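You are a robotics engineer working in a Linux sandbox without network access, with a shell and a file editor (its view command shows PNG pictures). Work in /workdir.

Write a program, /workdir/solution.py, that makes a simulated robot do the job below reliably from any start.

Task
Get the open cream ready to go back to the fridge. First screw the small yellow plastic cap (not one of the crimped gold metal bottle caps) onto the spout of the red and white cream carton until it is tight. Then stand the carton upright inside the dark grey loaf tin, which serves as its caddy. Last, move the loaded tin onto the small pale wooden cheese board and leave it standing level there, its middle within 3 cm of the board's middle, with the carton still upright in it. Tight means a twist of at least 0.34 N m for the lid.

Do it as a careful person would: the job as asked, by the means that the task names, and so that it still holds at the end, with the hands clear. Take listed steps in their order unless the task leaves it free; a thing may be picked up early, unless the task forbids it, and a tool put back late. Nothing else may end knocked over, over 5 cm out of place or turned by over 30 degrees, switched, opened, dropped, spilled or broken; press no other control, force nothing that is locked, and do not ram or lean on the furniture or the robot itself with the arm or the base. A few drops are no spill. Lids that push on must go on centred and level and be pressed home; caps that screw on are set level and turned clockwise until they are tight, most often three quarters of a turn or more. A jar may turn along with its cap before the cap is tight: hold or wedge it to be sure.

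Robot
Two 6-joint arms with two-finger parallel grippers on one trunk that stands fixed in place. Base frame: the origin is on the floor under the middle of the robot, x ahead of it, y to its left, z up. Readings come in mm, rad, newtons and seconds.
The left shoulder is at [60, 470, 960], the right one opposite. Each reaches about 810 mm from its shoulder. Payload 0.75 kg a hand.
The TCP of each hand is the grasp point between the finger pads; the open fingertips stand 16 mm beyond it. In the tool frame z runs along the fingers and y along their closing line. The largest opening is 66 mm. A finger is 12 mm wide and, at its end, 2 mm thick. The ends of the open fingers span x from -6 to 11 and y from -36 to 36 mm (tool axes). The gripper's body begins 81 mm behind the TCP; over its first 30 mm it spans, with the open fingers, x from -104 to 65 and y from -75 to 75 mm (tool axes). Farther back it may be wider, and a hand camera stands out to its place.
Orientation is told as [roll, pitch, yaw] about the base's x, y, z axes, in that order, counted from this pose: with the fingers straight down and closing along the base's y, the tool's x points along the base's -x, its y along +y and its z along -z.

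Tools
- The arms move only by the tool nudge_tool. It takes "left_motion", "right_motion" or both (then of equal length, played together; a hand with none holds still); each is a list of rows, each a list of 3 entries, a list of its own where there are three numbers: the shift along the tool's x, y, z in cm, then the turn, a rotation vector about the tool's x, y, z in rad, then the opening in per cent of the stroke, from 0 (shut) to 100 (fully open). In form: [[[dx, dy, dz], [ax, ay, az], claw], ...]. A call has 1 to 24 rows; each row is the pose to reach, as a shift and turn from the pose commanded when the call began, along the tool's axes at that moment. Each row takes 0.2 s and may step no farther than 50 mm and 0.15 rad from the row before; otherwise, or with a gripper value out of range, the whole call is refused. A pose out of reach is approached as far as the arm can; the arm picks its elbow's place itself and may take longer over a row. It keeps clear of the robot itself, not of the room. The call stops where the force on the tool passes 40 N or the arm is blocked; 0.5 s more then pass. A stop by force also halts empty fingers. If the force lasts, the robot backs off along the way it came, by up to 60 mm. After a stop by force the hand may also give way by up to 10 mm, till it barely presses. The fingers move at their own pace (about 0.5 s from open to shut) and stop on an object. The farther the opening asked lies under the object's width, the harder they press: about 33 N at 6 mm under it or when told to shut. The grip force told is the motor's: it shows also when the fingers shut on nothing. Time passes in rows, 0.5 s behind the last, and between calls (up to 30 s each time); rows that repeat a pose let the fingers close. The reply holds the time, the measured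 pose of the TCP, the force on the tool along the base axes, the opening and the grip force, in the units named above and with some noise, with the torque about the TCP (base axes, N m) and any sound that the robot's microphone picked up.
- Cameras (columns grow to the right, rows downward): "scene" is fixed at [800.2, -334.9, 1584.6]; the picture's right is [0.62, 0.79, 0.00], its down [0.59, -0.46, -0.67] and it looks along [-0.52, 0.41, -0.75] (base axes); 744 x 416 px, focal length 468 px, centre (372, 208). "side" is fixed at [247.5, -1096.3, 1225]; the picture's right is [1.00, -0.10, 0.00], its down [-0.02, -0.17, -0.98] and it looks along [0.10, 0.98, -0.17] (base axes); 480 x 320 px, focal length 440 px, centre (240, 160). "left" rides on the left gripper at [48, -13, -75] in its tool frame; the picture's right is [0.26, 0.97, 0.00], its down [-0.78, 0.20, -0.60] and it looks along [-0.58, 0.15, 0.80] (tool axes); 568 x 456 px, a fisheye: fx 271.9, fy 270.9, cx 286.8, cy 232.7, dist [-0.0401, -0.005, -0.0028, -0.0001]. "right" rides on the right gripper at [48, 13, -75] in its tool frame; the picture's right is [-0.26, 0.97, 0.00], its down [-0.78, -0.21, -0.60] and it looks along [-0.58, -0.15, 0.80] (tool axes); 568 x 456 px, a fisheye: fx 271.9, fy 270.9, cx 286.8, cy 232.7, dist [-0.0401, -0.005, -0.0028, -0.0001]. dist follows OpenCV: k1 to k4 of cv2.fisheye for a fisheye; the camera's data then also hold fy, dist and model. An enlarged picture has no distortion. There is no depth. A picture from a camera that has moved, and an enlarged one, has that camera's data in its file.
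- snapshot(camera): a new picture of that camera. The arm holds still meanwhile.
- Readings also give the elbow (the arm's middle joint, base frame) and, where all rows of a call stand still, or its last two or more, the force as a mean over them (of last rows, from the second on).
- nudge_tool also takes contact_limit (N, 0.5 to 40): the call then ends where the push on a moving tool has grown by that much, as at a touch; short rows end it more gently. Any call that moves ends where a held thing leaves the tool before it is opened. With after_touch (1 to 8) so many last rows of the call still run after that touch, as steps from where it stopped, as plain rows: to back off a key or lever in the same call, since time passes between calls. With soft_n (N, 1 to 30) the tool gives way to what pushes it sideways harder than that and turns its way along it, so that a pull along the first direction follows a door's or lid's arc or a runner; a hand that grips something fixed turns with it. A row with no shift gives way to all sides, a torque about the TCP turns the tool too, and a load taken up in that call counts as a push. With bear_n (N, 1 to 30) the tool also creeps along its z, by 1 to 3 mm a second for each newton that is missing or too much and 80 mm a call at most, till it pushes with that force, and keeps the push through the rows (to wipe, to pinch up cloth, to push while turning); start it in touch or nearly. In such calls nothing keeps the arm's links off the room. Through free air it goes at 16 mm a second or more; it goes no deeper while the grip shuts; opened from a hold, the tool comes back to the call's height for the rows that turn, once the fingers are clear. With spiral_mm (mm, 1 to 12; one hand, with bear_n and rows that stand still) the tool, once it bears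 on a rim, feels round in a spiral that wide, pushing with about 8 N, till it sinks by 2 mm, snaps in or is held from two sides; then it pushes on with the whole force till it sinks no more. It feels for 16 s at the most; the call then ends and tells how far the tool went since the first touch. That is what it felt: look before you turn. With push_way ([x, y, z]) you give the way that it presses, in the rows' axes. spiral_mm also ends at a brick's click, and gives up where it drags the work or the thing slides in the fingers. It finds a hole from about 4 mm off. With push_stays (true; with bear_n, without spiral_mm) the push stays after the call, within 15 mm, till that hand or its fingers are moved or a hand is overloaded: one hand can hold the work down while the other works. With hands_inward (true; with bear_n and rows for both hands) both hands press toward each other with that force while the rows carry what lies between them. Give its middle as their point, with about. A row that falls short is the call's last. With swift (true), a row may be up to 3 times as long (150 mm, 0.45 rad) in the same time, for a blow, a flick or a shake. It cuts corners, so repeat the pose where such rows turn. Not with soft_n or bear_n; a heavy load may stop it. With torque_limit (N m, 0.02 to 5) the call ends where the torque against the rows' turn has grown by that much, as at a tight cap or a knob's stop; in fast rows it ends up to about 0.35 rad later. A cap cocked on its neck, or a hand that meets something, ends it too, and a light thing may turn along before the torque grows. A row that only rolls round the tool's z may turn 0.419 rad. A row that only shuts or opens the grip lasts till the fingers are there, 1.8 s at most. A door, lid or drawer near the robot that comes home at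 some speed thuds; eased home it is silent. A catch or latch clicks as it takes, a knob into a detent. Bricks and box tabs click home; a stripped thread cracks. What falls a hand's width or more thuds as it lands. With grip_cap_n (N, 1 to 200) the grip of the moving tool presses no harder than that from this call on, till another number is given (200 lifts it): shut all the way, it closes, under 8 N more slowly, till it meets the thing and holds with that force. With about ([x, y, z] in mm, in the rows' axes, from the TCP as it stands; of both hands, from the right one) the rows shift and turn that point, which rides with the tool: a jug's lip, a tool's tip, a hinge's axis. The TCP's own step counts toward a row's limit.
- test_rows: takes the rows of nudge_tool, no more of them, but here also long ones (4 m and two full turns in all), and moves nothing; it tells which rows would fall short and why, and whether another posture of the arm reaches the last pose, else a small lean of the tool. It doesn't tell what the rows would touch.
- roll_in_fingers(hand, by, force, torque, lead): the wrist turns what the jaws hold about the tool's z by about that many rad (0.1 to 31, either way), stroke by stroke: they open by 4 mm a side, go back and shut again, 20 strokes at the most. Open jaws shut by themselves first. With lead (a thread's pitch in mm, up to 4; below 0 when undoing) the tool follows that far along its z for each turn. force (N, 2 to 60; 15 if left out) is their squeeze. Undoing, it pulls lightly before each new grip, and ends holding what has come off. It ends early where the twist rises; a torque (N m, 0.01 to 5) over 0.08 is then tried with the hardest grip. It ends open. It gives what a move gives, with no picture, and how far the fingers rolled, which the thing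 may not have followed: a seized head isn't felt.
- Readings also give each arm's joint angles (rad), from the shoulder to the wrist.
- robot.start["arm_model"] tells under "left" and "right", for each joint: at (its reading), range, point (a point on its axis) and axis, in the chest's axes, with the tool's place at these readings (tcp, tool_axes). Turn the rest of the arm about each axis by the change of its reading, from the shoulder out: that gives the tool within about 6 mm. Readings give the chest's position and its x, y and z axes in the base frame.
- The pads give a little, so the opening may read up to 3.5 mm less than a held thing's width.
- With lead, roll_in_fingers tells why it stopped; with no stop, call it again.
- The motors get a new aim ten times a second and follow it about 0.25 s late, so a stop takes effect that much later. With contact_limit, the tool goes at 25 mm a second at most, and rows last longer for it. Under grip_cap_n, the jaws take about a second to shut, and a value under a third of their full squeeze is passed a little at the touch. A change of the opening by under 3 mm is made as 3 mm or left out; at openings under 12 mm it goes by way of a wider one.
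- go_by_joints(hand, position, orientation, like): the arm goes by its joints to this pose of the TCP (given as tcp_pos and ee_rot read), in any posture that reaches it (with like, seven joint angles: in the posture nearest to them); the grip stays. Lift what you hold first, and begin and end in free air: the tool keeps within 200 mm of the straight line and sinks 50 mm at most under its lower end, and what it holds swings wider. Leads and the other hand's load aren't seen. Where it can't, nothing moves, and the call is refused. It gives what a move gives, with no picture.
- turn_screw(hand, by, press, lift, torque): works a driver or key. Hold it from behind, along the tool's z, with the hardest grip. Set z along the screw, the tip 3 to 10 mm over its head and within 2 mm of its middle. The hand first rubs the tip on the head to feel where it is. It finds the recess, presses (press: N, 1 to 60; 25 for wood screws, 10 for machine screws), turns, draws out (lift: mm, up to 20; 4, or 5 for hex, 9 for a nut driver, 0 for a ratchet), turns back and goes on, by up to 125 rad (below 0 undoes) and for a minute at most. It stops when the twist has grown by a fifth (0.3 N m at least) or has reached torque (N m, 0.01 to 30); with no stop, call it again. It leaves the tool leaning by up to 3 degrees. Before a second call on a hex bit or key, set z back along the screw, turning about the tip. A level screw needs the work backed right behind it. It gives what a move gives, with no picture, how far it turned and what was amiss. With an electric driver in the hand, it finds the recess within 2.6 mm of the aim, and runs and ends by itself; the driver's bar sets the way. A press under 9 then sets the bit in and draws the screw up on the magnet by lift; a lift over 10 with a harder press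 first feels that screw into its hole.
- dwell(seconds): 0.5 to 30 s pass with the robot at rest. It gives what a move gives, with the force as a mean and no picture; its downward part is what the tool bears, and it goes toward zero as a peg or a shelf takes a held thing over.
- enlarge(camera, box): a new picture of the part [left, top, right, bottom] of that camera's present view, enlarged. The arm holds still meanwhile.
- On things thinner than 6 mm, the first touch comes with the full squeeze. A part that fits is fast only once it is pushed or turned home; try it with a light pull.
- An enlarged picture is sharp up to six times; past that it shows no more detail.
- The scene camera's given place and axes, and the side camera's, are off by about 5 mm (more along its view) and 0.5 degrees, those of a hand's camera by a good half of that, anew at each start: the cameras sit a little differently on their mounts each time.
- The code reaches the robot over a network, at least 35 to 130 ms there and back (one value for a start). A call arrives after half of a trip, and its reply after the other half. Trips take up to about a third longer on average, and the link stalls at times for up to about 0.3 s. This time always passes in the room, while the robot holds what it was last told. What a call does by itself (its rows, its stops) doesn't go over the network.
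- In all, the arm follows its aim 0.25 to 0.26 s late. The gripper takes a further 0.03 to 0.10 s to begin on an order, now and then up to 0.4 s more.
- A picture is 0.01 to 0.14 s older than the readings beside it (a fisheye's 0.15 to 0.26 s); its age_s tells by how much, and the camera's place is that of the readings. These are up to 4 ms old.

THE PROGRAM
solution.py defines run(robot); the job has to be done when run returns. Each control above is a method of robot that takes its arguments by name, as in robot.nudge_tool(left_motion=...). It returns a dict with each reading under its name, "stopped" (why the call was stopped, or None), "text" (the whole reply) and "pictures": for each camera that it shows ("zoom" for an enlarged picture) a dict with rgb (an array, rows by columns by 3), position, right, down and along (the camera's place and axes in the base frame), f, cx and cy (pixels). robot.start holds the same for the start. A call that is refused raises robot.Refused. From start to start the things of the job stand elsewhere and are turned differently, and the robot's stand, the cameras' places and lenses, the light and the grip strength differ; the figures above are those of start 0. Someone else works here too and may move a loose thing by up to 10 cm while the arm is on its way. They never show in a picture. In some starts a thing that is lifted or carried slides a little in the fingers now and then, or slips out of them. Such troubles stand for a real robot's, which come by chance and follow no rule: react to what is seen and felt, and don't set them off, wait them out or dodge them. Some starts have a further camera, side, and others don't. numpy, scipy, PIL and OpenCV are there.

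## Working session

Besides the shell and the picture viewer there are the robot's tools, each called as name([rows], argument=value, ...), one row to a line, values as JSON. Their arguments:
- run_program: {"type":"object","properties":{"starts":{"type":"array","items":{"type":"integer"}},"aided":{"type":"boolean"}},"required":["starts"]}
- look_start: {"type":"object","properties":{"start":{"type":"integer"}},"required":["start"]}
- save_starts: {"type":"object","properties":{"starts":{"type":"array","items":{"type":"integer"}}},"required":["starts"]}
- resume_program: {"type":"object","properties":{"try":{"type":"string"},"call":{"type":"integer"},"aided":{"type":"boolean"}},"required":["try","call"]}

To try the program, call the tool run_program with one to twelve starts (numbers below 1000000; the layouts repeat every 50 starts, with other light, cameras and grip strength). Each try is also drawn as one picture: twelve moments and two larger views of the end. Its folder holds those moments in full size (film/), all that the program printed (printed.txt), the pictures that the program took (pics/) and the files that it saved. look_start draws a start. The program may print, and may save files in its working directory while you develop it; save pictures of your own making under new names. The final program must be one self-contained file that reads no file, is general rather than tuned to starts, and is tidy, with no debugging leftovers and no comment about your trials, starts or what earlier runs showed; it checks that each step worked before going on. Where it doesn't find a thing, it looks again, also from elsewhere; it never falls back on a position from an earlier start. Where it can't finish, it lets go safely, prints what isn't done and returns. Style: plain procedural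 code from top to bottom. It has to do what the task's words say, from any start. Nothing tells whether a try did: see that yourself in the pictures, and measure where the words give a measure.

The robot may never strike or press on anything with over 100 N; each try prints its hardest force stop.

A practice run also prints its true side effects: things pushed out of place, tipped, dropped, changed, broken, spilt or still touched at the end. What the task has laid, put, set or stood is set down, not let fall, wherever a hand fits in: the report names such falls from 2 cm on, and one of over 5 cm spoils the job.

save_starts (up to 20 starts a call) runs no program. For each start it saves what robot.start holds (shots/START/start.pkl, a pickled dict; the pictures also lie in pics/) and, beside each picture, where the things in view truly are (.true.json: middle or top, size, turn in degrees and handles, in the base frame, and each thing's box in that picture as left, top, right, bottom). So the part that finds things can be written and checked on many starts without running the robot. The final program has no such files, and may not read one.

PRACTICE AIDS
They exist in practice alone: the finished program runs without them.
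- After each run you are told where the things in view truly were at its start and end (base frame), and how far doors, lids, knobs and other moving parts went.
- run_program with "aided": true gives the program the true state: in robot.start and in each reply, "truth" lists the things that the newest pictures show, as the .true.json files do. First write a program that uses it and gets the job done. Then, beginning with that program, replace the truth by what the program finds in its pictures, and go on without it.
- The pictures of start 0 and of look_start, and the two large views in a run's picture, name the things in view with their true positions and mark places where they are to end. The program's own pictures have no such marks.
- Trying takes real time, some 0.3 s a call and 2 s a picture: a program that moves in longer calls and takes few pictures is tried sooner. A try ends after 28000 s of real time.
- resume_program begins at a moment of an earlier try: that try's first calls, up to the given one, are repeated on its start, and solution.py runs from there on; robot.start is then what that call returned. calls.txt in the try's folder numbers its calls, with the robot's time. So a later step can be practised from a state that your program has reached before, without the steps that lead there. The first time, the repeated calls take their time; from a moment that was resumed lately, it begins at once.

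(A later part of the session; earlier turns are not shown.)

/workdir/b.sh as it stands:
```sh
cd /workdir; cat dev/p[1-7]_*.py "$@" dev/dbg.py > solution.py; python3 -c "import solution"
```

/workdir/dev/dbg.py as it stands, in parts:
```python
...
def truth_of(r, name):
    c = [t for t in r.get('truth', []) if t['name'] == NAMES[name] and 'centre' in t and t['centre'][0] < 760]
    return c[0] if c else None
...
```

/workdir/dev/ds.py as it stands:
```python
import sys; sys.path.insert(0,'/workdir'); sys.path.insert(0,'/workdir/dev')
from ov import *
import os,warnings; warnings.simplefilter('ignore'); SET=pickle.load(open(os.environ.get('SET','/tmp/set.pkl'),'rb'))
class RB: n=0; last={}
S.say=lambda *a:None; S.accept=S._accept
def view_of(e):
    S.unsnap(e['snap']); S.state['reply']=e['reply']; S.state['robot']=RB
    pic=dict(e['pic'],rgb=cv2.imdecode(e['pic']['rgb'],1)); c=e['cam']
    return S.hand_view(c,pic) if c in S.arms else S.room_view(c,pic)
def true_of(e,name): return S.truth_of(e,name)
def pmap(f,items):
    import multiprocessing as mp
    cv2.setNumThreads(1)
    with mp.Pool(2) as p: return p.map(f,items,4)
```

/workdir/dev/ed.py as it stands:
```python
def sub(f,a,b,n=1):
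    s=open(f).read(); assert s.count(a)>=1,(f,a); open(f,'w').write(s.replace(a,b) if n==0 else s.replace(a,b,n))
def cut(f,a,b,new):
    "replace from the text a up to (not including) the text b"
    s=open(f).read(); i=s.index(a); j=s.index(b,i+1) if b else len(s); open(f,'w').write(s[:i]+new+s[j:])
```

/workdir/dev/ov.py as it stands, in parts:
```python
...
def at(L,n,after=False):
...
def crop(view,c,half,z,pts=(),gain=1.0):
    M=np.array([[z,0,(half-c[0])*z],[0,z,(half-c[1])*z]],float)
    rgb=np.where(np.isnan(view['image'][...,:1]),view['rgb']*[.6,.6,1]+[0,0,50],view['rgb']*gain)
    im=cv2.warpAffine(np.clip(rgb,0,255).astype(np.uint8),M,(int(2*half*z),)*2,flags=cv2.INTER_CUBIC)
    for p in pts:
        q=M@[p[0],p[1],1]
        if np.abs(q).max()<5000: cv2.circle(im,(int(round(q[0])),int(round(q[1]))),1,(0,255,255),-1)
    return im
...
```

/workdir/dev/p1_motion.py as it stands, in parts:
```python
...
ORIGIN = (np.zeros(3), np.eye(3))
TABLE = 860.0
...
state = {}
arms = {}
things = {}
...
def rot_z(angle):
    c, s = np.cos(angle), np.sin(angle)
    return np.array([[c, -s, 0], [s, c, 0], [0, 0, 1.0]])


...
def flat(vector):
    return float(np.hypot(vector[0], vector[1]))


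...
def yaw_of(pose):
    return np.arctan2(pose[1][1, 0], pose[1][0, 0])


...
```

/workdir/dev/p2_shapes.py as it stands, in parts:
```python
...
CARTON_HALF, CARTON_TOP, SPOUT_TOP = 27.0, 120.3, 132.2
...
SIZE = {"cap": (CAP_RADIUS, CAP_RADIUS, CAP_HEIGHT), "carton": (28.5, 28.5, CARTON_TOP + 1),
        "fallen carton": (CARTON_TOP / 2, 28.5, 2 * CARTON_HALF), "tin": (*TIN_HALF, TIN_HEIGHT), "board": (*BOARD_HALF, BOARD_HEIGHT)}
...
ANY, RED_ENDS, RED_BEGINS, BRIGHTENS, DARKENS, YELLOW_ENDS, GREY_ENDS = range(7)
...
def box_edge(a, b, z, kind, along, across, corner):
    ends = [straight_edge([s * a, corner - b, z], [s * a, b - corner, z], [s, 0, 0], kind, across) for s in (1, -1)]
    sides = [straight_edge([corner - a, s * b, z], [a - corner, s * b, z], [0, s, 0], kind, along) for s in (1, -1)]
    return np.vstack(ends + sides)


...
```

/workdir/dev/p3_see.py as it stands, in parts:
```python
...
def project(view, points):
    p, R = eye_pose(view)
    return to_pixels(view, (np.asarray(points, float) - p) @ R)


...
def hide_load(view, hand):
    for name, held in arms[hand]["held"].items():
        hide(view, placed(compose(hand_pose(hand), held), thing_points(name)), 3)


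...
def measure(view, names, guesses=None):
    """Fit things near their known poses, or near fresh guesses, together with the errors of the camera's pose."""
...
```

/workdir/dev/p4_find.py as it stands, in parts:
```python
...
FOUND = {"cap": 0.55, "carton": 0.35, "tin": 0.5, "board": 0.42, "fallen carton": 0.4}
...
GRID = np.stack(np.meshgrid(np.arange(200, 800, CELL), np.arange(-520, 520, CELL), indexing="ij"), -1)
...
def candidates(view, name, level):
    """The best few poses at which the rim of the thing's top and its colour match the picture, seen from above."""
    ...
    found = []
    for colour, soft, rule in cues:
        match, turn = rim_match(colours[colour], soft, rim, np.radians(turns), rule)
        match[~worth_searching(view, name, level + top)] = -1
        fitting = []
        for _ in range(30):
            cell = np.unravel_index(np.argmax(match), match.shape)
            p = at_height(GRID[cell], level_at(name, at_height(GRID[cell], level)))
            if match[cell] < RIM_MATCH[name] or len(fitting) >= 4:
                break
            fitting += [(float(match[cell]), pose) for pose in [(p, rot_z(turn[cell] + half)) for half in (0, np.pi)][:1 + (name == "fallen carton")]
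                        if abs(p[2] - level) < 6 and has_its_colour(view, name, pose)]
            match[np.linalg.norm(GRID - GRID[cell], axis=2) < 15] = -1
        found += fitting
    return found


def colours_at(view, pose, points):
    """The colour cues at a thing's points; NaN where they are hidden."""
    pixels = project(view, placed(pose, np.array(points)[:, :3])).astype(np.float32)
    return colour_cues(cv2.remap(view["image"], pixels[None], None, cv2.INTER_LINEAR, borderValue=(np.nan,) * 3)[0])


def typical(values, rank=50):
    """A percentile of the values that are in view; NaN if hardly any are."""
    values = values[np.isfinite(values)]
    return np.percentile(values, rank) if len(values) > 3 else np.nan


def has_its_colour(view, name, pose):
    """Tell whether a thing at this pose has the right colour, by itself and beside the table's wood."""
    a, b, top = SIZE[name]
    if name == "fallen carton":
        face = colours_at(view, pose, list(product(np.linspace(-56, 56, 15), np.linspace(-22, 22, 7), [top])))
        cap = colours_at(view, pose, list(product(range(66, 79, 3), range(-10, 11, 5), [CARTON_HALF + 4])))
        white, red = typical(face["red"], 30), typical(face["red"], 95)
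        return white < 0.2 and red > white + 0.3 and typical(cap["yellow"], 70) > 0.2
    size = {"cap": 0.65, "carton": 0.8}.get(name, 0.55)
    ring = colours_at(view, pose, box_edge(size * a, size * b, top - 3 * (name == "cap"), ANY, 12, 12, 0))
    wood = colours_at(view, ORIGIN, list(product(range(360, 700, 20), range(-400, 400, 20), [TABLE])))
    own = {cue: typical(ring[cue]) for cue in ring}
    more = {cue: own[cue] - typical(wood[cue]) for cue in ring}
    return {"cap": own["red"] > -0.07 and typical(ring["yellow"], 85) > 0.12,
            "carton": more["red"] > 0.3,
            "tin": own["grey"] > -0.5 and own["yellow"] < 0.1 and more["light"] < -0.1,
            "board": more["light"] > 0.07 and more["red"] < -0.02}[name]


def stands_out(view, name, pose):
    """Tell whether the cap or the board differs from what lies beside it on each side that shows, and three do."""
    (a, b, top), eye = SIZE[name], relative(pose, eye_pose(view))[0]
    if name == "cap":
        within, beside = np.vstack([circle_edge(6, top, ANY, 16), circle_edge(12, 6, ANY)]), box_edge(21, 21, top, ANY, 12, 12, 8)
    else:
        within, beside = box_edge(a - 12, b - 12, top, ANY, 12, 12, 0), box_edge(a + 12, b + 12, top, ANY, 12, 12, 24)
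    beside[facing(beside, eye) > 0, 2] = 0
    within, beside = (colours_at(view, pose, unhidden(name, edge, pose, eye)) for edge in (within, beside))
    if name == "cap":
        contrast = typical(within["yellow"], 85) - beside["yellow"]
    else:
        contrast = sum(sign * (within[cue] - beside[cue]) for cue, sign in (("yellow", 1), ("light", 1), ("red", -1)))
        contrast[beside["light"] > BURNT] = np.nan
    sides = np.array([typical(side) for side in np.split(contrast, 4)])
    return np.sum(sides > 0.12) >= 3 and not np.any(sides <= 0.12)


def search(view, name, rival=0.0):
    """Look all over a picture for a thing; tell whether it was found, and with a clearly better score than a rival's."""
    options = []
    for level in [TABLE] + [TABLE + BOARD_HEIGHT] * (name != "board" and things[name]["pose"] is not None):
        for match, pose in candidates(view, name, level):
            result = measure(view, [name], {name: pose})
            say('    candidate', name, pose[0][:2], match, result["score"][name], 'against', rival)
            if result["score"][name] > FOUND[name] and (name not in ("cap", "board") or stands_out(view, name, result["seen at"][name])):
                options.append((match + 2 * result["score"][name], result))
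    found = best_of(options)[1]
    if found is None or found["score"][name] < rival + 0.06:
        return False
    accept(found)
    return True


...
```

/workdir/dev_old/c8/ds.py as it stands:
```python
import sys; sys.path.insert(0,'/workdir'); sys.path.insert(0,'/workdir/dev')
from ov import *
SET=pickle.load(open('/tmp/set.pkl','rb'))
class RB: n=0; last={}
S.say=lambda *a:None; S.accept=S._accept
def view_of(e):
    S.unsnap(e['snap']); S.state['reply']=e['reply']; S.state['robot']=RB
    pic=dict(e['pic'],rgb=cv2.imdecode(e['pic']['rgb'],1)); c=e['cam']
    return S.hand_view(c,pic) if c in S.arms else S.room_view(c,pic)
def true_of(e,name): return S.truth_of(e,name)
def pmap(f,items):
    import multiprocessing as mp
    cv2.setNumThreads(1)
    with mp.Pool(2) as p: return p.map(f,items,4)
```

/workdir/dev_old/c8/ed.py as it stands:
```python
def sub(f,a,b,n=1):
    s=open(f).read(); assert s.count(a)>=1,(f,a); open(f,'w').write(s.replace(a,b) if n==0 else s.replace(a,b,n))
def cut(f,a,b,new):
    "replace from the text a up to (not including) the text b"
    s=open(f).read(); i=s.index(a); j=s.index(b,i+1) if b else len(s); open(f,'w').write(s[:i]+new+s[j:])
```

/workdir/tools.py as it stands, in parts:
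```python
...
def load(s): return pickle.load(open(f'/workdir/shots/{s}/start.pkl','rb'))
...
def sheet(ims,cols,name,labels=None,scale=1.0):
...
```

View /workdir/v/a.jpg

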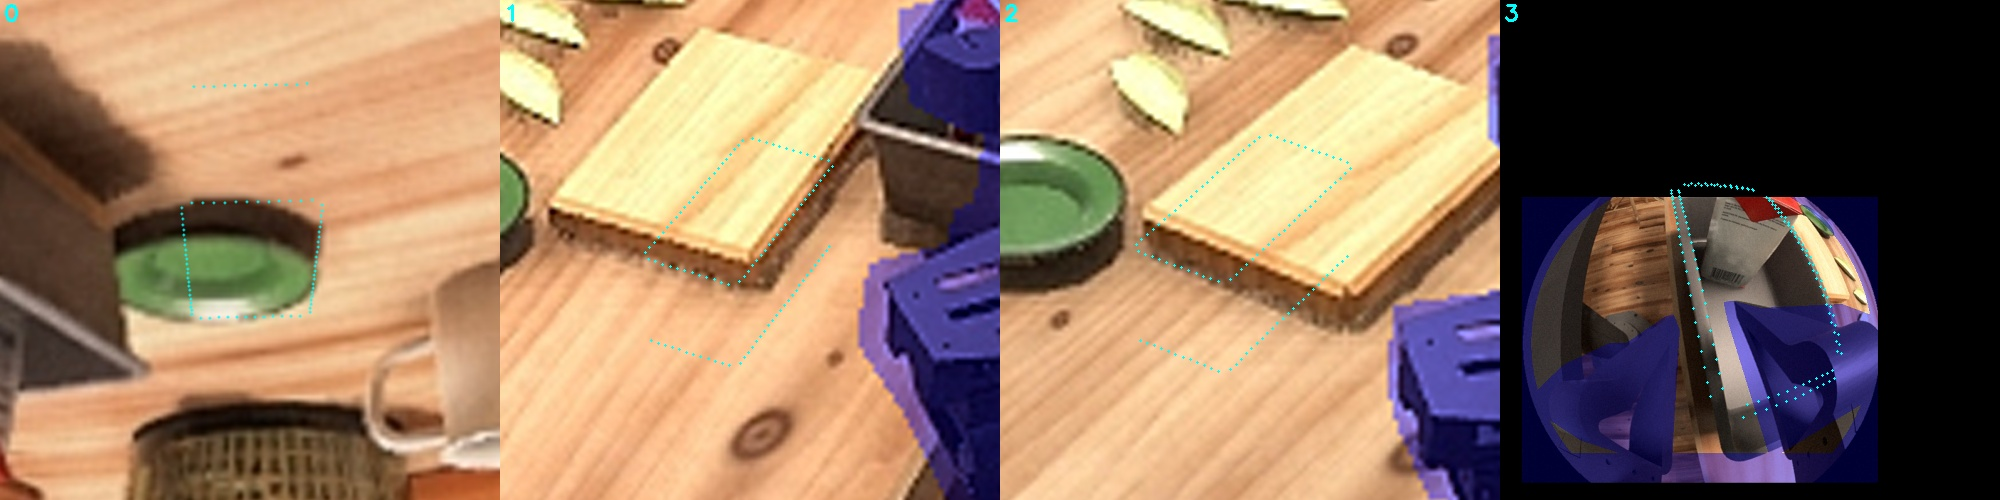

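```bash
cd /workdir/dev; cat mkset.py; cat > t53.py <<'E'
import sys; sys.path.insert(0,'/workdir'); sys.path.insert(0,'/workdir/dev')
import pickle,glob,solution as S
for d in sorted(glob.glob('/workdir/runs/0[2-4]*')):
    try: L=pickle.load(open(d+'/log.pkl','rb'))
    except Exception as x: continue
    o=[]
    for e in L:
        t=S.truth_of(e['r'],'carton')
        if t and t['tilt']>20 and e['name'] in('snapshot','enlarge'): o.append((e['n'],e['kw']['camera'][0],t['tilt']))
    if o: print(d,o)
E
python3 t53.py
```

```text
"collect pictures with the state before them"
import sys; sys.path.insert(0,'/workdir'); sys.path.insert(0,'/workdir/dev')
import pickle,glob,os,numpy as np
out=[]
for d in sorted(sum([glob.glob(f'runs/{a}*') for a in sys.argv[1:]],[])):
    try: L=pickle.load(open(d+'/log.pkl','rb'))
    except Exception: continue
    last=None; T={}
    for e in L:
        if 'left_opening' in e['r']: last={k:v for k,v in e['r'].items() if k not in('pictures','truth','text')}
        if e['name'] in('snapshot','enlarge') and e['n']<(60 if d.endswith('start19') else 110 if d.endswith('036_start112') else 230):
            out.append(dict(run=d[5:],n=e['n'],cam=e['kw']['camera'],zoom=e['name']=='enlarge',pic=e['r']['pictures']['zoom' if e['name']=='enlarge' else e['kw']['camera']],snap=e['snap'],reply=last,truth=e['r'].get('truth',[])))
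pickle.dump(out,open('/tmp/set.pkl','wb')); print(len(out))
/workdir/runs/023_start0 [(94, 'r', 27), (95, 's', 27)]
/workdir/runs/023_start13 [(105, 'r', 34)]
/workdir/runs/026_start0 [(108, 's', 33)]
/workdir/runs/026_start18 [(85, 's', 91), (86, 's', 91), (87, 'l', 91), (88, 'r', 91), (90, 'l', 91), (92, 'l', 91), (94, 'l', 91), (96, 'l', 91), (98, 's', 91), (100, 'r', 91), (102, 'r', 91), (104, 'r', 91), (106, 'r', 91), (108, 's', 91), (109, 's', 91), (110, 's', 91), (111, 'l', 91), (112, 'r', 91), (114, 'l', 91), (116, 'l', 91), (118, 'l', 91), (120, 'l', 91), (122, 's', 91), (124, 'r', 91), (126, 'r', 91), (128, 'r', 91), (130, 'r', 91), (132, 's', 91), (133, 's', 91), (134, 's', 91), (135, 'l', 91), (136, 'r', 91), (138, 'l', 91), (140, 'l', 91), (142, 'l', 91), (144, 'l', 91), (146, 's', 91), (148, 'r', 91), (150, 'r', 91), (152, 'r', 91), (154, 'r', 91), (156, 's', 91), (157, 's', 91), (158, 's', 91), (159, 'l', 91), (160, 'r', 91), (162, 'l', 91), (164, 'l', 91), (166, 'l', 91), (168, 'l', 91), (170, 's', 91), (172, 'r', 91), (174, 'r', 91), (176, 'r', 91), (178, 'r', 91), (180, 's', 91), (181, 's', 91), (182, 's', 91), (183, 'l', 91), (184, 'r', 91), (186, 'l', 91), (188, 'l', 91), (190, 'l', 91), (192, 'l', 91), (194, 's', 91), (196, 'r', 91), (198, 'r', 91), (200, 'r', 91), (202, 'r', 91), (204, 's', 91), (205, 's', 91), (206, 's', 91), (207, 'l', 91), (208, 'r', 91), (210, 'l', 91), (212, 'l', 91), (214, 'l', 91), (216, 'l', 91), (218, 's', 91), (220, 'r', 91), (222, 'r', 91), (224, 'r', 91), (226, 'r', 91), (228, 's', 91), (229, 's', 91), (230, 's', 91), (231, 'l', 91), (232, 'r', 91), (234, 'l', 91), (236, 'l', 91), (238, 'l', 91), (240, 'l', 91), (242, 's', 91), (244, 'r', 91), (246, 'r', 91), (248, 'r', 91), (250, 'r', 91), (252, 's', 91), (253, 's', 91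), (254, 's', 91), (255, 'l', 91), (256, 'r', 91), (258, 'l', 91), (260, 'l', 91), (262, 'l', 91), (264, 'l', 91), (266, 's', 91), (268, 'r', 91), (270, 'r', 91), (272, 'r', 91), (274, 'r', 91), (276, 's', 91)]
/workdir/runs/026_start2 [(81, 's', 91), (82, 's', 91), (83, 'l', 91), (84, 'r', 91), (86, 'l', 91), (88, 'l', 91), (90, 'l', 91), (92, 'l', 91), (94, 's', 91), (96, 'r', 91), (98, 'r', 91), (100, 'r', 91), (102, 'r', 91), (104, 's', 91), (105, 's', 91), (106, 's', 91), (107, 'l', 91), (108, 'r', 91), (110, 'l', 91), (112, 'l', 91), (114, 'l', 91), (116, 'l', 91), (118, 's', 91), (120, 'r', 91), (122, 'r', 91), (124, 'r', 91), (126, 'r', 91), (128, 's', 91), (129, 's', 91), (130, 's', 91), (131, 'l', 91), (132, 'r', 91), (134, 'l', 91), (136, 'l', 91), (138, 'l', 91), (140, 'l', 91), (142, 's', 91), (144, 'r', 91), (146, 'r', 91), (148, 'r', 91), (150, 'r', 91), (152, 's', 91), (153, 's', 91), (154, 's', 91), (155, 'l', 91), (156, 'r', 91), (158, 'l', 91), (160, 'l', 91), (162, 'l', 91), (164, 'l', 91), (166, 's', 91), (168, 'r', 91), (170, 'r', 91), (172, 'r', 91), (174, 'r', 91), (176, 's', 91), (177, 's', 91), (178, 's', 91), (179, 'l', 91), (180, 'r', 91), (182, 'l', 91), (184, 'l', 91), (186, 'l', 91), (188, 'l', 91), (190, 's', 91), (192, 'r', 91), (194, 'r', 91), (196, 'r', 91), (198, 'r', 91), (200, 's', 91), (201, 's', 91), (202, 's', 91), (203, 'l', 91), (204, 'r', 91), (206, 'l', 91), (208, 'l', 91), (210, 'l', 91), (212, 'l', 91), (214, 's', 91), (216, 'r', 91), (218, 'r', 91), (220, 'r', 91), (222, 'r', 91), (224, 's', 91), (225, 's', 91), (226, 's', 91), (227, 'l', 91), (228, 'r', 91), (230, 'l', 91), (232, 'l', 91), (234, 'l', 91), (236, 'l', 91), (238, 's', 91), (240, 'r', 91), (242, 'r', 91), (244, 'r', 91), (246, 'r', 91), (248, 's', 91), (249, 's',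 91), (250, 's', 91), (251, 'l', 91), (252, 'r', 91), (254, 'l', 91), (256, 'l', 91), (258, 'l', 91), (260, 'l', 91), (262, 's', 91), (264, 'r', 91), (266, 'r', 91), (268, 'r', 91), (270, 'r', 91), (272, 's', 91)]
/workdir/runs/031_start2 [(81, 's', 91), (82, 's', 91), (83, 's', 91), (84, 's', 91), (85, 's', 91), (86, 's', 91), (87, 's', 91), (88, 's', 91), (89, 's', 91), (90, 's', 91), (91, 's', 91), (92, 's', 91), (93, 's', 91), (94, 's', 91), (95, 's', 91), (96, 's', 91), (97, 's', 91), (98, 's', 91)]
/workdir/runs/032_start2 [(81, 's', 91), (82, 's', 91), (85, 'l', 91), (87, 'l', 91), (96, 'l', 91), (99, 'l', 91), (101, 'l', 91), (105, 'l', 91), (141, 's', 77), (142, 's', 77), (144, 'l', 77), (146, 'l', 77), (147, 's', 77), (148, 'r', 77), (151, 'r', 77), (154, 'l', 77), (156, 'l', 77), (157, 's', 77), (158, 'r', 77), (161, 'r', 77), (165, 'l', 77), (167, 'l', 77), (168, 's', 77), (169, 'r', 77), (171, 'l', 77), (173, 'l', 77), (174, 's', 77), (175, 'r', 77), (178, 'l', 77), (180, 'l', 77), (181, 's', 77), (182, 'r', 77), (189, 's', 91), (190, 's', 91), (192, 'l', 91), (194, 'l', 91), (203, 'l', 91), (205, 'l', 91), (207, 'l', 91), (211, 'l', 88)]
/workdir/runs/034_start103 [(98, 's', 28), (100, 's', 30), (102, 's', 35), (104, 's', 34), (106, 's', 34), (108, 's', 33)]
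/workdir/runs/042_start205 [(89, 's', 91), (90, 's', 91), (91, 's', 91), (92, 'l', 91), (93, 'r', 91), (95, 'l', 91), (97, 'l', 91), (100, 'l', 91), (102, 'l', 91), (106, 'l', 90)]
/workdir/runs/042_start9 [(114, 's', 27)]
/workdir/runs/043_start314 [(81, 'r', 41), (83, 'r', 41), (84, 's', 41)]
```

```bash
cd /workdir/dev; cat > mkfall.py <<'E'
import sys; sys.path.insert(0,'/workdir'); sys.path.insert(0,'/workdir/dev')
import pickle,solution as S
out=[]
for run,hi in [('026_start18',108),('026_start2',104),('031_start2',99),('032_start2',209),('042_start205',103)]:
    L=pickle.load(open(f'/workdir/runs/{run}/log.pkl','rb')); last=None
    for e in L:
        if 'left_opening' in e['r']: last={k:v for k,v in e['r'].items() if k not in('pictures','truth','text')}
        t=S.truth_of(e['r'],'carton')
        if t and t['tilt']>85 and e['name'] in('snapshot','enlarge') and e['n']<hi and e['kw']['camera']!='side' and last and not any(a['load'] for a in e['snap']['arms'].values()):
            out.append(dict(run=run,n=e['n'],cam=e['kw']['camera'],zoom=e['name']=='enlarge',pic=e['r']['pictures']['zoom' if e['name']=='enlarge' else e['kw']['camera']],snap=e['snap'],reply=last,truth=e['r'].get('truth',[])))
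pickle.dump(out,open('/tmp/fall.pkl','wb')); print(len(out))
E
python3 mkfall.py; cat > t54.py <<'E'
from ds import *
from itertools import product
name='fallen carton'
def feats(v,pose):
    top=54
    face=S.colours_at(v,pose,list(product(np.linspace(-54,40,12),np.linspace(-20,20,6),[top])))
    end=S.colours_at(v,pose,list(product(np.linspace(48,58,4),np.linspace(-22,22,7),[top])))
    cap=S.colours_at(v,pose,list(product(range(66,79,3),range(-10,11,5),[31])))
    wood=S.colours_at(v,S.ORIGIN,list(product(range(360,700,20),range(-400,400,20),[860])))
    T=S.typical
    return [T(face['red'],30),T(face['red'],95),T(face['grey'],70),T(face['yellow']),T(face['light'],70)-T(wood['light']),T(end['red']),T(cap['yellow'],70),T(cap['red']),T(wood['red']),T(wood['grey']),T(wood['yellow'])]
def one(e):
    try: v=view_of(e)
    except Exception as x: return [('ERR',e['run'],e['n'],repr(x))]
    t=true_of(e,'carton')
    if e['cam'] in S.arms:
        for h in S.arms: S.hide_load(v,h)
    S.things['carton']['pose']=None; S.things[name]['pose']=None; S.state['lost']|={'carton',name}
    out=[]
    for match,pose in S.candidates(v,name,860.):
        r=S.measure(v,[name],{name:pose}); at=r['seen at'][name]
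        if r['score'][name]>0.36:
            true=bool(t) and t['tilt']>80 and S.flat(at[0][:2]-t['centre'][:2])<18
            out.append((true,e['run'][1:].replace('start',''),e['n'],e['cam'],round(match,2),round(r['score'][name],2),np.array(feats(v,at))))
    return out or ([(True,e['run'][1:].replace('start',''),e['n'],e['cam'],0,0,0)] if t and t['tilt']>80 else [])
R=sum(pmap(one,SET[::int(sys.argv[1])]),[]); pickle.dump(R,open(sys.argv[2],'wb'))
seen=set()
for r in sorted(R,key=lambda r:(str(r[0]),r[1],r[2],-r[5] if len(r)>5 else 0)):
    if r[:3] not in seen: print(*r); seen.add(r[:3])
E
export OMP_NUM_THREADS=1 OPENBLAS_NUM_THREADS=1; SET=/tmp/fall.pkl timeout 500 python3 t54.py 1 /tmp/f_true.pkl
```

```text
67
False 26_18 85 scene 0.5 0.46 [-0.28  0.25 -0.11  0.65 -0.39 -0.06  0.5  -0.12  0.22 -0.44 -0.02]
False 26_18 86 scene 0.5 0.44 [-0.28  0.26 -0.11  0.64 -0.4  -0.07  0.52 -0.13  0.23 -0.44 -0.02]
False 26_18 87 left 0.41 0.38 [-0.26  0.33 -0.21  0.55 -0.4   0.01  0.79 -0.27  0.17 -0.4   0.06]
False 26_18 98 scene 0.51 0.39 [-0.28  0.27 -0.12  0.66 -0.41 -0.07  0.51 -0.14  0.23 -0.44 -0.02]
False 26_2 83 left 0.39 0.43 [-0.24  0.34 -0.29  0.56 -0.38 -0.    0.81 -0.25  0.15 -0.41  0.11]
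False 26_2 88 left 0.41 0.41 [ 0.    0.53 -0.    0.    0.22  0.08  0.21  0.07  0.18 -0.48  0.1 ]
False 32_2 99 left 0.34 0.6 [-0.    0.4  -0.23  0.24  0.18 -0.    0.3   0.    0.18 -0.47  0.07]
False 32_2 101 left 0.31 0.57 [-0.    0.49 -0.27  0.24  0.19 -0.    0.28  0.08  0.19 -0.49  0.05]
False 32_2 192 left 0.46 0.53 [-0.    1.05 -0.02  0.02  0.19  0.    0.24 -0.    0.17 -0.47  0.11]
False 32_2 194 left 0.39 0.57 [ 0.1   0.34 -0.24  0.05 -0.06  0.    0.23  0.02  0.07 -0.36  0.16]
False 32_2 203 left 0.39 0.51 [ 0.01  0.34 -0.33  0.28  0.15  0.07  0.11  0.47  0.23 -0.54  0.06]
False 32_2 207 left 0.34 0.59 [ 0.    0.47 -0.29  0.26  0.19  0.    0.28 -0.    0.24 -0.53  0.05]
True 26_18 88 right 0 0 0
True 26_18 90 left 0 0 0
True 26_18 92 left 0 0 0
True 26_18 94 left 0 0 0
True 26_18 96 left 0 0 0
True 26_18 100 right 0 0 0
True 26_18 102 right 0 0 0
True 26_18 104 right 0 0 0
True 26_18 106 right 0 0 0
True 26_2 81 scene 0.76 0.55 [ 0.04  0.08 -0.07 -0.    0.35  1.04  0.43  0.26  0.29 -0.63  0.04]
True 26_2 82 scene 0.64 0.53 [ 0.04  0.08 -0.07  0.    0.35  1.04  0.43  0.26  0.29 -0.63  0.04]
True 26_2 84 right 0 0 0
True 26_2 86 left 0 0 0
True 26_2 90 left 0 0 0
True 26_2 92 left 0 0 0
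True 26_2 94 scene 0.62 0.54 [ 0.04  0.08 -0.07 -0.    0.35  1.03  0.45  0.25  0.29 -0.63  0.04]
True 26_2 96 right 0.47 0.72 [ 0.03  0.09 -0.05 -0.    0.24  0.88  0.22  0.14  0.2  -0.47  0.04]
True 26_2 98 right 0 0 0
True 26_2 100 right 0 0 0
True 26_2 102 right 0.66 0.74 [ 0.01  0.09 -0.03  0.01  0.23  0.92  0.54  0.23  0.22 -0.49  0.05]
True 31_2 81 scene 0.76 0.54 [ 0.04  0.08 -0.07  0.    0.35  1.04  0.43  0.25  0.29 -0.63  0.04]
True 31_2 82 scene 0.65 0.54 [ 0.04  0.08 -0.07 -0.    0.35  1.03  0.45  0.26  0.29 -0.63  0.04]
True 31_2 83 scene 0.64 0.54 [ 0.04  0.08 -0.07 -0.    0.35  1.03  0.43  0.25  0.29 -0.63  0.04]
True 31_2 84 scene 0.63 0.53 [ 0.04  0.08 -0.07 -0.    0.35  1.04  0.44  0.26  0.29 -0.63  0.04]
True 31_2 85 scene 0.64 0.54 [ 0.04  0.08 -0.07 -0.    0.35  1.04  0.44  0.25  0.29 -0.63  0.04]
True 31_2 86 scene 0.63 0.54 [ 0.04  0.08 -0.07 -0.    0.34  1.03  0.44  0.25  0.29 -0.63  0.04]
True 31_2 87 scene 0.63 0.54 [ 0.04  0.08 -0.07 -0.    0.35  1.04  0.43  0.25  0.29 -0.63  0.04]
True 31_2 88 scene 0.63 0.54 [ 0.04  0.08 -0.07 -0.    0.34  1.06  0.44  0.25  0.29 -0.63  0.04]
True 31_2 89 scene 0.63 0.54 [ 0.04  0.08 -0.07 -0.    0.35  1.04  0.44  0.26  0.29 -0.63  0.04]
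True 31_2 90 scene 0.63 0.55 [ 0.04  0.08 -0.07 -0.    0.34  1.04  0.43  0.26  0.29 -0.63  0.04]
True 31_2 91 scene 0.63 0.54 [ 0.04  0.08 -0.07 -0.    0.35  1.03  0.43  0.25  0.29 -0.63  0.04]
True 31_2 92 scene 0.63 0.54 [ 0.04  0.08 -0.07  0.    0.34  1.03  0.42  0.26  0.29 -0.63  0.04]
True 31_2 93 scene 0.63 0.54 [ 0.04  0.08 -0.07 -0.    0.34  1.04  0.44  0.26  0.29 -0.63  0.04]
True 31_2 94 scene 0.63 0.54 [ 0.04  0.08 -0.07 -0.    0.34  1.03  0.43  0.26  0.29 -0.63  0.04]
True 31_2 95 scene 0.62 0.54 [ 0.04  0.08 -0.07 -0.    0.35  1.04  0.43  0.26  0.29 -0.63  0.04]
True 31_2 96 scene 0.62 0.55 [ 0.04  0.08 -0.07 -0.    0.34  1.02  0.44  0.25  0.29 -0.63  0.04]
True 31_2 97 scene 0.63 0.54 [ 0.04  0.08 -0.07 -0.    0.34  1.04  0.44  0.25  0.29 -0.63  0.04]
True 31_2 98 scene 0.63 0.54 [ 0.04  0.08 -0.07 -0.    0.35  1.03  0.44  0.25  0.29 -0.63  0.04]
True 32_2 81 scene 0.64 0.54 [ 0.04  0.08 -0.07 -0.    0.37  1.06  0.46  0.26  0.29 -0.63  0.03]
True 32_2 82 scene 0.67 0.54 [ 0.04  0.08 -0.07 -0.    0.36  1.06  0.45  0.26  0.29 -0.63  0.04]
True 32_2 85 left 0 0 0
True 32_2 87 left 0 0 0
True 32_2 96 left 0 0 0
True 32_2 189 scene 0.74 0.64 [ 0.04  0.09 -0.07 -0.    0.38  1.1   0.49  0.26  0.3  -0.63  0.03]
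True 32_2 190 scene 0.73 0.64 [ 0.04  0.09 -0.07 -0.    0.38  1.1   0.47  0.27  0.29 -0.63  0.03]
True 32_2 192 left 0.46 0.54 [ 0.    1.05 -0.01  0.01  0.2   0.03 -0.81  1.07  0.17 -0.47  0.11]
True 32_2 205 left 0 0 0
True 42_205 89 scene 0 0 0
True 42_205 90 scene 0 0 0
True 42_205 91 scene 0 0 0
True 42_205 92 left 0 0 0
True 42_205 93 right 0 0 0
True 42_205 95 left 0 0 0
True 42_205 97 left 0.58 0.46 [ 0.03  0.41 -0.04 -0.01  0.18  0.03  0.49  0.09  0.17 -0.42  0.08]
True 42_205 100 left 0.56 0.46 [ 0.02  0.45 -0.03 -0.01  0.15  0.07  0.53  0.31  0.13 -0.37  0.1 ]
True 42_205 102 left 0 0 0
```

```bash
cd /workdir/dev; cat > t55.py <<'E'
from ds import *
ims=[];lab=[]
for run,n in [('042_start205',89),('042_start205',90),('042_start205',92),('042_start205',95),('042_start205',97),('026_start18',85),('026_start18',90),('026_start18',92),('026_start18',102),('026_start2',81),('026_start2',86),('026_start2',90),('032_start2',99),('032_start2',192),('032_start2',194)]:
    e=[e for e in SET if e['run']==run and e['n']==n][0]
    v=view_of(e); t=true_of(e,'carton'); c=S.project(v,np.array(t['centre'])); half=max(30,np.abs(S.project(v,np.array(t['centre'])+np.array([[100,0,0],[0,100,0],[-100,0,0]]))-c).max())
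    half=min(half,260)
    ims.append(cv2.resize(crop(v,c,half,160/half),(320,320))); lab.append(f'{run[1:3]}_{run[9:]} {n}'); print(lab[-1],t['centre'],t['yaw'])
sheet(ims,5,'a.jpg',lab)
E
SET=/tmp/fall.pkl python3 t55.py; grep -v "candidate [bt]" ../runs/042_start205/trace.txt | grep -A30 -B8 TROUBLE | cut -c1-200
```

```text
42_205 89 [339.0, 63.0, 888.0] 126.0
42_205 90 [339.0, 63.0, 888.0] 126.0
42_205 92 [339.0, 63.0, 888.0] 126.0
42_205 95 [339.0, 63.0, 888.0] 126.0
42_205 97 [339.0, 63.0, 888.0] 126.0
26_18 85 [327.0, 192.0, 28.0] 65.0
26_18 90 [327.0, 192.0, 28.0] 65.0
26_18 92 [327.0, 192.0, 28.0] 65.0
26_18 102 [327.0, 192.0, 28.0] 65.0
26_2 81 [411.0, 29.0, 888.0] -71.0
26_2 86 [411.0, 29.0, 888.0] -71.0
26_2 90 [411.0, 29.0, 888.0] -71.0
32_2 99 [391.0, 154.0, 888.0] -72.0
32_2 192 [447.0, 90.0, 888.0] -63.0
32_2 194 [447.0, 90.0, 888.0] -63.0
[131 #77] cap from spout 0.36 -7.22 along -0.21 tilt 0.50 q 0.67 axis [-0.8  0.6]
[131 #77]    TRUE cap [355, 122, 991] y-38 t1 carton [354, 122, 927] y125 t1
[140 #81] lifted r p [340.8 114.4 953.2] F [ 2.5  5.2 -4.8] M [0.03, 0.31, 0.32] o 53.70 g 15.20 q5 -73.23 
[140 #81]    TRUE carton [354, 123, 935] y125 t1
[140 #82]   load carton 0.47 moved [ 0.2 -0.2  0.4] [0.1 0.5 0.1] tilt [-0.6  0.2]
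[143 #83] over [401.1 112.8 960.6] r p [401.8 110.  957. ] F [ -2.6 -10.8  -2.6] M [0.05, 0.17, 0.15] o 53.70 g 15.60 q5 -81.55 
[143 #83]    TRUE cap [415, 119, 1004] y-39 t1 carton [415, 118, 939] y124 t1 tin [403, -257, 895] y90 t0 board [554, -90, 872] y90 t0
[143 #84] STOPPED stopped in row 11 (right hand): the held thing left the tool; the commanded pose is now the measured one
[146 #84] TROUBLE the carton is not in the right hand
[146 #84]    TRUE cap [287, 25, 887] y-54 t91 carton [339, 63, 888] y126 t91 tin [403, -257, 895] y90 t0 board [554, -90, 872] y90 t0
[157 #89]   seen scene+ board [550.5 -88.7] 90 q0.74 e[-3.5  1.3] tin [ 399.9 -257. ] 90 q0.83 e[-3.1  0. ]
[157 #90]   seen scene tin [ 399.7 -256.8] 90 q0.67 e[-3.3  0.2] board [550.5 -89. ] 90 q0.70 e[-3.5  1. ]
[157 #90]     candidate carton [387.5 122.5] 0.32 0.23 against 0.00
[157 #90]     candidate carton [ 297.5 -287.5] 0.26 0.23 against 0.00
[157 #91]   seen scene+ tin [ 399.7 -256.9] 90 q0.75 e[-3.3  0.1] board [550.3 -88.7] 90 q0.74 e[-3.7  1.3]
[157 #91]     candidate carton [387.5 122.5] 0.32 0.26 against 0.00
[157 #92]     candidate fallen carton [600.  90.] 0.48 0.31 against 0.00
[157 #92]     candidate fallen carton [595.  70.] 0.45 0.29 against 0.00
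[157 #92]     candidate fallen carton [597.5  55. ] 0.37 0.20 against 0.00
[157 #92]     candidate fallen carton [620.   62.5] 0.48 0.30 against 0.00
[157 #93]   seen right tin [ 400.8 -256.6] 90 q0.47 e[-2.2  0.4]
[157 #93]     candidate fallen carton [625.  -5.] 0.39 0.34 against 0.00
[168 #95]   seen left tin [ 400.7 -256.6] 90 q0.67 e[-2.3  0.4] board [550.9 -88.5] 90 q0.46 e[-3.1  1.5]
[171 #97]   seen left board [550.7 -88.1] 90 q0.54 e[-3.3  1.9]
[171 #97]     candidate fallen carton [340.  65.] 0.44 0.44 against 0.00
[171 #97]     candidate fallen carton [337.5  60. ] 0.58 0.47 against 0.00
[171 #97]   seen left fallen carton [340.   64.9] -144 q0.47 e[1.  1.9]
[175 #98] raise True left [340.   64.9 860. ] -124.46
[180 #100]   seen left fallen carton [340.1  65. ] -144 q0.55 e[1.1 2. ] board [550.7 -88.3] 91 q0.69 e[-3.3  1.7]
[182 #102]   seen left fallen carton [340.2  65. ] -144 q0.47 e[1.2 2. ] board [550.6 -88.4] 91 q0.74 e[-3.4  1.6]
[185 #103] close on fallen carton miss [ 0.3  0.4 -2.9]
[186 #104] gripped l p [327.1  56.  890.3] F [ 0.1 -0.9  1.3] M [0.22, 0.16, 0.0] o 54.00 g 16.00 q5 85.97 
[186 #104]    TRUE fallen carton [339, 63, 888] y126 t91
[189 #105] lifted l p [326.7  55.3 944.4] F [ 4.3 -6.3 -3. ] M [0.2, 0.2, 0.0] o 53.70 g 14.90 q5 87.64 
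[189 #105]    TRUE carton [338, 62, 941] y126 t90
[189 #106]   load carton 0.27 moved [0. 0. 0.] [0. 0. 0.] tilt [-46.6 -33.3]
[197 #108] over [341.8  67.5 952. ] l p [345.   65.4 957.3] F [-1.2  1.1 -3.3] M [0.03, -0.01, 0.12] o 53.70 g 15.30 q5 134.59 
[197 #108]    TRUE cap [348, 64, 1009] y-16 t1 carton [346, 64, 944] y146 t1 tin [403, -257, 895] y90 t0 board [554, -90, 872] y90 t0
[199 #109] low l p [340.8  65.7 946.9] F [-0.9  0.5  2.3] M [-0.12, 0.16, -0.09] o 53.70 g 15.50 q5 135.84 
```

View /workdir/v/a.jpg

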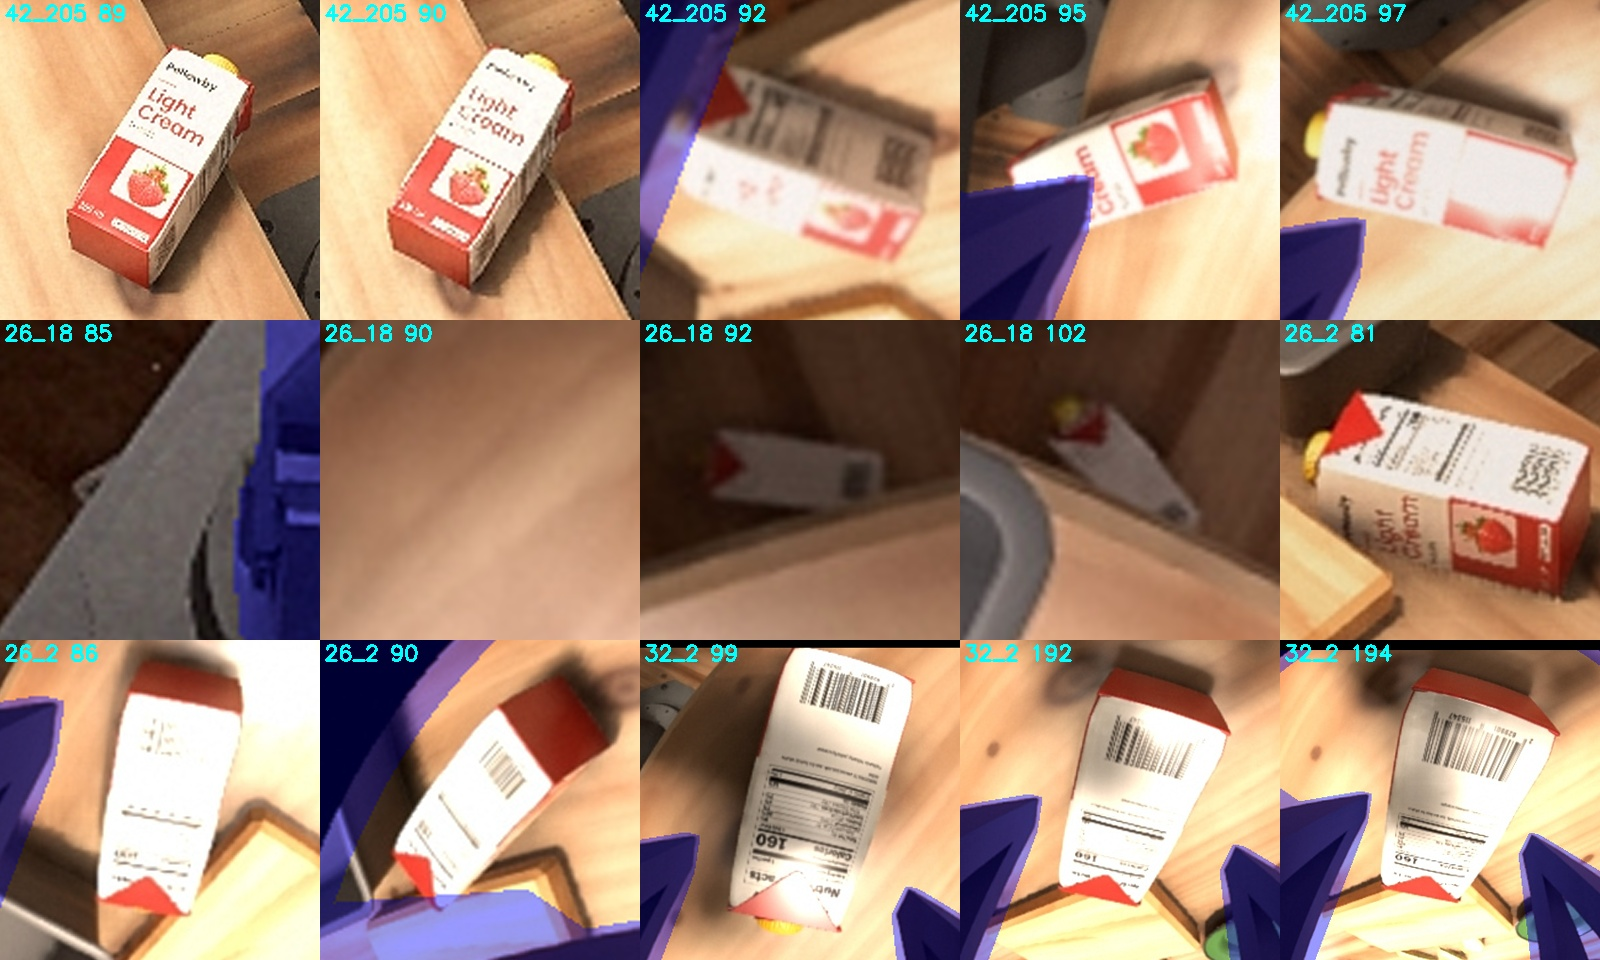

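```bash
cd /workdir/dev; python3 - <<'E'
from ed import *
cut('p4_find.py','''    a, b, top = SIZE[name]
    if name == "fallen carton":
        face =''','''def stands_out''','''    a, b, top = SIZE[name]
    size = {"cap": 0.65, "carton": 0.8, "fallen carton": 0.75}.get(name, 0.55)
    ring = colours_at(view, pose, box_edge(size * a, size * b, top - 3 * (name == "cap"), ANY, 12, 12, 0))
    wood = colours_at(view, ORIGIN, list(product(range(360, 700, 20), range(-400, 400, 20), [TABLE])))
    own = {cue: typical(ring[cue]) for cue in ring}
    more = {cue: own[cue] - typical(wood[cue]) for cue in ring}
    white = (ring["grey"] > typical(wood["grey"]) + 0.25) & (np.abs(ring["yellow"]) < 0.1) & (ring["light"] > typical(wood["light"]) - 0.2)
    return {"cap": own["red"] > -0.07 and typical(ring["yellow"], 85) > 0.12,
            "carton": more["red"] > 0.3,
            "fallen carton": white.mean() > 0.3,
            "tin": own["grey"] > -0.5 and own["yellow"] < 0.1 and more["light"] < -0.1,
            "board": more["light"] > 0.07 and more["red"] < -0.02}[name]


def shows_print_and_cap(view, pose):
    """Tell whether a carton lying at this pose has red print on its upper face and the yellow cap at its front end."""
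    face = colours_at(view, pose, list(product(np.linspace(-56, 56, 15), np.linspace(-22, 22, 7), [2 * CARTON_HALF])))
    cap = colours_at(view, pose, list(product((66, 69, 72), range(-6, 7, 3), [CARTON_HALF + 11])))
    return typical(face["red"], 97) > typical(face["red"], 30) + 0.35 and typical(cap["yellow"], 70) > 0.22


''')
sub('p4_find.py','''    """Tell whether the cap or the board differs from what lies beside it on each side that shows, and three do."""
    (a, b, top)''','''    """Tell whether the cap or the board differs from what lies beside it on each side that shows, and three do."""
    (a, b, top)''')
sub('p4_find.py','''            if result["score"][name] > FOUND[name] and (name not in ("cap", "board") or stands_out(view, name, result["seen at"][name])):
''','''            if result["score"][name] > FOUND[name] and bears_its_marks(view, name, result["seen at"][name]):
''')
sub('p4_find.py','''def search(view''','''def bears_its_marks(view, name, pose):
    """A closer check, once the outline is fitted, of the things for which others could be taken."""
    if name == "fallen carton":
        return shows_print_and_cap(view, pose)
    return name not in ("cap", "board") or stands_out(view, name, pose)


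def search(view''')
sub('p4_find.py','''len(fitting) >= 4:
                break
            fitting += [(float(match[cell]), pose) for pose in [(p, rot_z(turn[cell] + half)) for half in (0, np.pi)][:1 + (name == "fallen carton")]
                        if abs(p[2] - level) < 6 and has_its_colour(view, name, pose)]
            match[np.linalg.norm(GRID - GRID[cell], axis=2) < 15] = -1
        found += fitting
    return found
''','''len(fitting) >= 4:
                break
            if abs(p[2] - level) < 6 and has_its_colour(view, name, (p, rot_z(turn[cell]))):
                fitting.append((float(match[cell]), (p, rot_z(turn[cell]))))
            match[np.linalg.norm(GRID - GRID[cell], axis=2) < 15] = -1
        found += fitting
    return found + [(match, (p, R @ rot_z(np.pi))) for match, (p, R) in found if name == "fallen carton"]
''')
E
cd ..; sh b.sh; cd dev; cat > t56.py <<'E'
from ds import *
name='fallen carton'
def one(e):
    v=view_of(e); t=true_of(e,'carton')
    if e['cam'] in S.arms:
        for h in S.arms: S.hide_load(v,h)
    if 'carton' in S.arms['left']['held'] or 'carton' in S.arms['right']['held'] or e['cam']=='side': return []
    S.things['carton']['pose']=None; S.things[name]['pose']=None; S.state['lost']|={'carton',name}
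    ok=S.search(v,name); fallen=bool(t) and t['tilt']>80 and t['centre'][2]>800
    tag=(e['run'][1:].replace('start',''),e['n'],e['cam'][0])
    if ok:
        p=S.things[name]['pose']; return [('FOUND' if fallen and S.flat(p[0][:2]-t['centre'][:2])<18 else 'WRONG',*tag,p[0][:2].round().tolist(),round(np.degrees(S.yaw_of(p))),t and t['tilt'])]
    return [('missed',*tag)] if fallen else [('none',)]
R=sum(pmap(one,SET[::int(sys.argv[1])]),[])
for k in ('FOUND','WRONG','missed'): print(k,[r[1:] for r in R if r[0]==k and r[1]!='31_2'])
print('none',sum(r[0]=='none' for r in R))
E
export OMP_NUM_THREADS=1 OPENBLAS_NUM_THREADS=1; SET=/tmp/fall.pkl timeout 500 python3 t56.py 1
```

```text
FOUND [('26_2', 81, 's', [412.0, 40.0], -67, 91), ('26_2', 82, 's', [411.0, 39.0], -67, 91), ('26_2', 94, 's', [411.0, 38.0], -67, 91), ('26_2', 96, 'r', [408.0, 38.0], -68, 91), ('26_2', 102, 'r', [411.0, 37.0], -68, 91), ('32_2', 81, 's', [412.0, 40.0], -67, 91), ('32_2', 82, 's', [411.0, 39.0], -67, 91), ('32_2', 101, 'l', [390.0, 160.0], -66, 91), ('32_2', 189, 's', [447.0, 98.0], -58, 91), ('32_2', 190, 's', [447.0, 98.0], -58, 91), ('32_2', 207, 'l', [390.0, 162.0], -58, 91), ('42_205', 89, 's', [339.0, 67.0], -142, 91), ('42_205', 90, 's', [339.0, 67.0], -142, 91), ('42_205', 91, 's', [339.0, 66.0], -142, 91), ('42_205', 97, 'l', [339.0, 65.0], -144, 91), ('42_205', 100, 'l', [340.0, 65.0], -142, 91)]
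WRONG [('32_2', 194, 'l', [478.0, 45.0], -59, 91)]
missed [('26_2', 83, 'l'), ('26_2', 84, 'r'), ('26_2', 86, 'l'), ('26_2', 88, 'l'), ('26_2', 90, 'l'), ('26_2', 92, 'l'), ('26_2', 98, 'r'), ('26_2', 100, 'r'), ('32_2', 85, 'l'), ('32_2', 87, 'l'), ('32_2', 96, 'l'), ('32_2', 99, 'l'), ('32_2', 192, 'l'), ('32_2', 203, 'l'), ('32_2', 205, 'l'), ('42_205', 92, 'l'), ('42_205', 93, 'r'), ('42_205', 95, 'l'), ('42_205', 102, 'l')]
none 13
```

```bash
cd /workdir/dev; export OMP_NUM_THREADS=1 OPENBLAS_NUM_THREADS=1; time SET=/tmp/views.pkl timeout 570 python3 t56.py 2
```

```text
FOUND []
WRONG []
missed []
none 284
real	2m9.347s
user	4m9.132s
sys	0m2.055s
```

```bash
cd /workdir; python3 - <<'E'
import json,glob,collections,numpy as np
D=collections.defaultdict(set)
for f in glob.glob('shots/*/pics/*.true.json'):
    s=int(f.split('/')[1]); J=json.load(open(f)); J=J if isinstance(J,list) else J.get('things',J)
    for t in J:
        if 'centre' in t: D[t['name']].add((s%50,*[int(round(v)) for v in t['centre']]))
for n,v in sorted(D.items()):
    a=np.array(sorted(v)); near=a[(a[:,1]<800)&(abs(a[:,2])<700)]
    if len(near): print(f'{n:28s} layouts {len(set(near[:,0])):2d} x {near[:,1].min()}..{near[:,1].max()} y {near[:,2].min()}..{near[:,2].max()} z {near[:,3].min()}..{near[:,3].max()}')
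print([n for n in D if 'cap' in n or 'crown' in n]); 
for n in D:
    if 'cap' in n: a=np.array(sorted(D[n])); print(n,a[:,1:].min(0),a[:,1:].max(0))
E
```

```text
butter dish                  layouts 16 x 619..666 y -20..158 z 872..872
cheese board                 layouts 20 x 494..575 y -140..38 z 872..872
crown cap                    layouts  3 x 615..615 y -564..-564 z 863..863
endive leaf                  layouts 10 x 634..700 y -280..20 z 865..865
kitchen scale                layouts  8 x 670..720 y 620..670 z 869..869
lid                          layouts 20 x 389..470 y 120..298 z 865..865
light cream carton           layouts 20 x 335..544 y 23..307 z 926..926
loaf tin                     layouts 20 x 347..432 y -257..116 z 895..895
walnut                       layouts  4 x 635..650 y -452..-395 z 875..875
['crown cap']
crown cap [ 615 -564  863] [ 615 -564  863]
```

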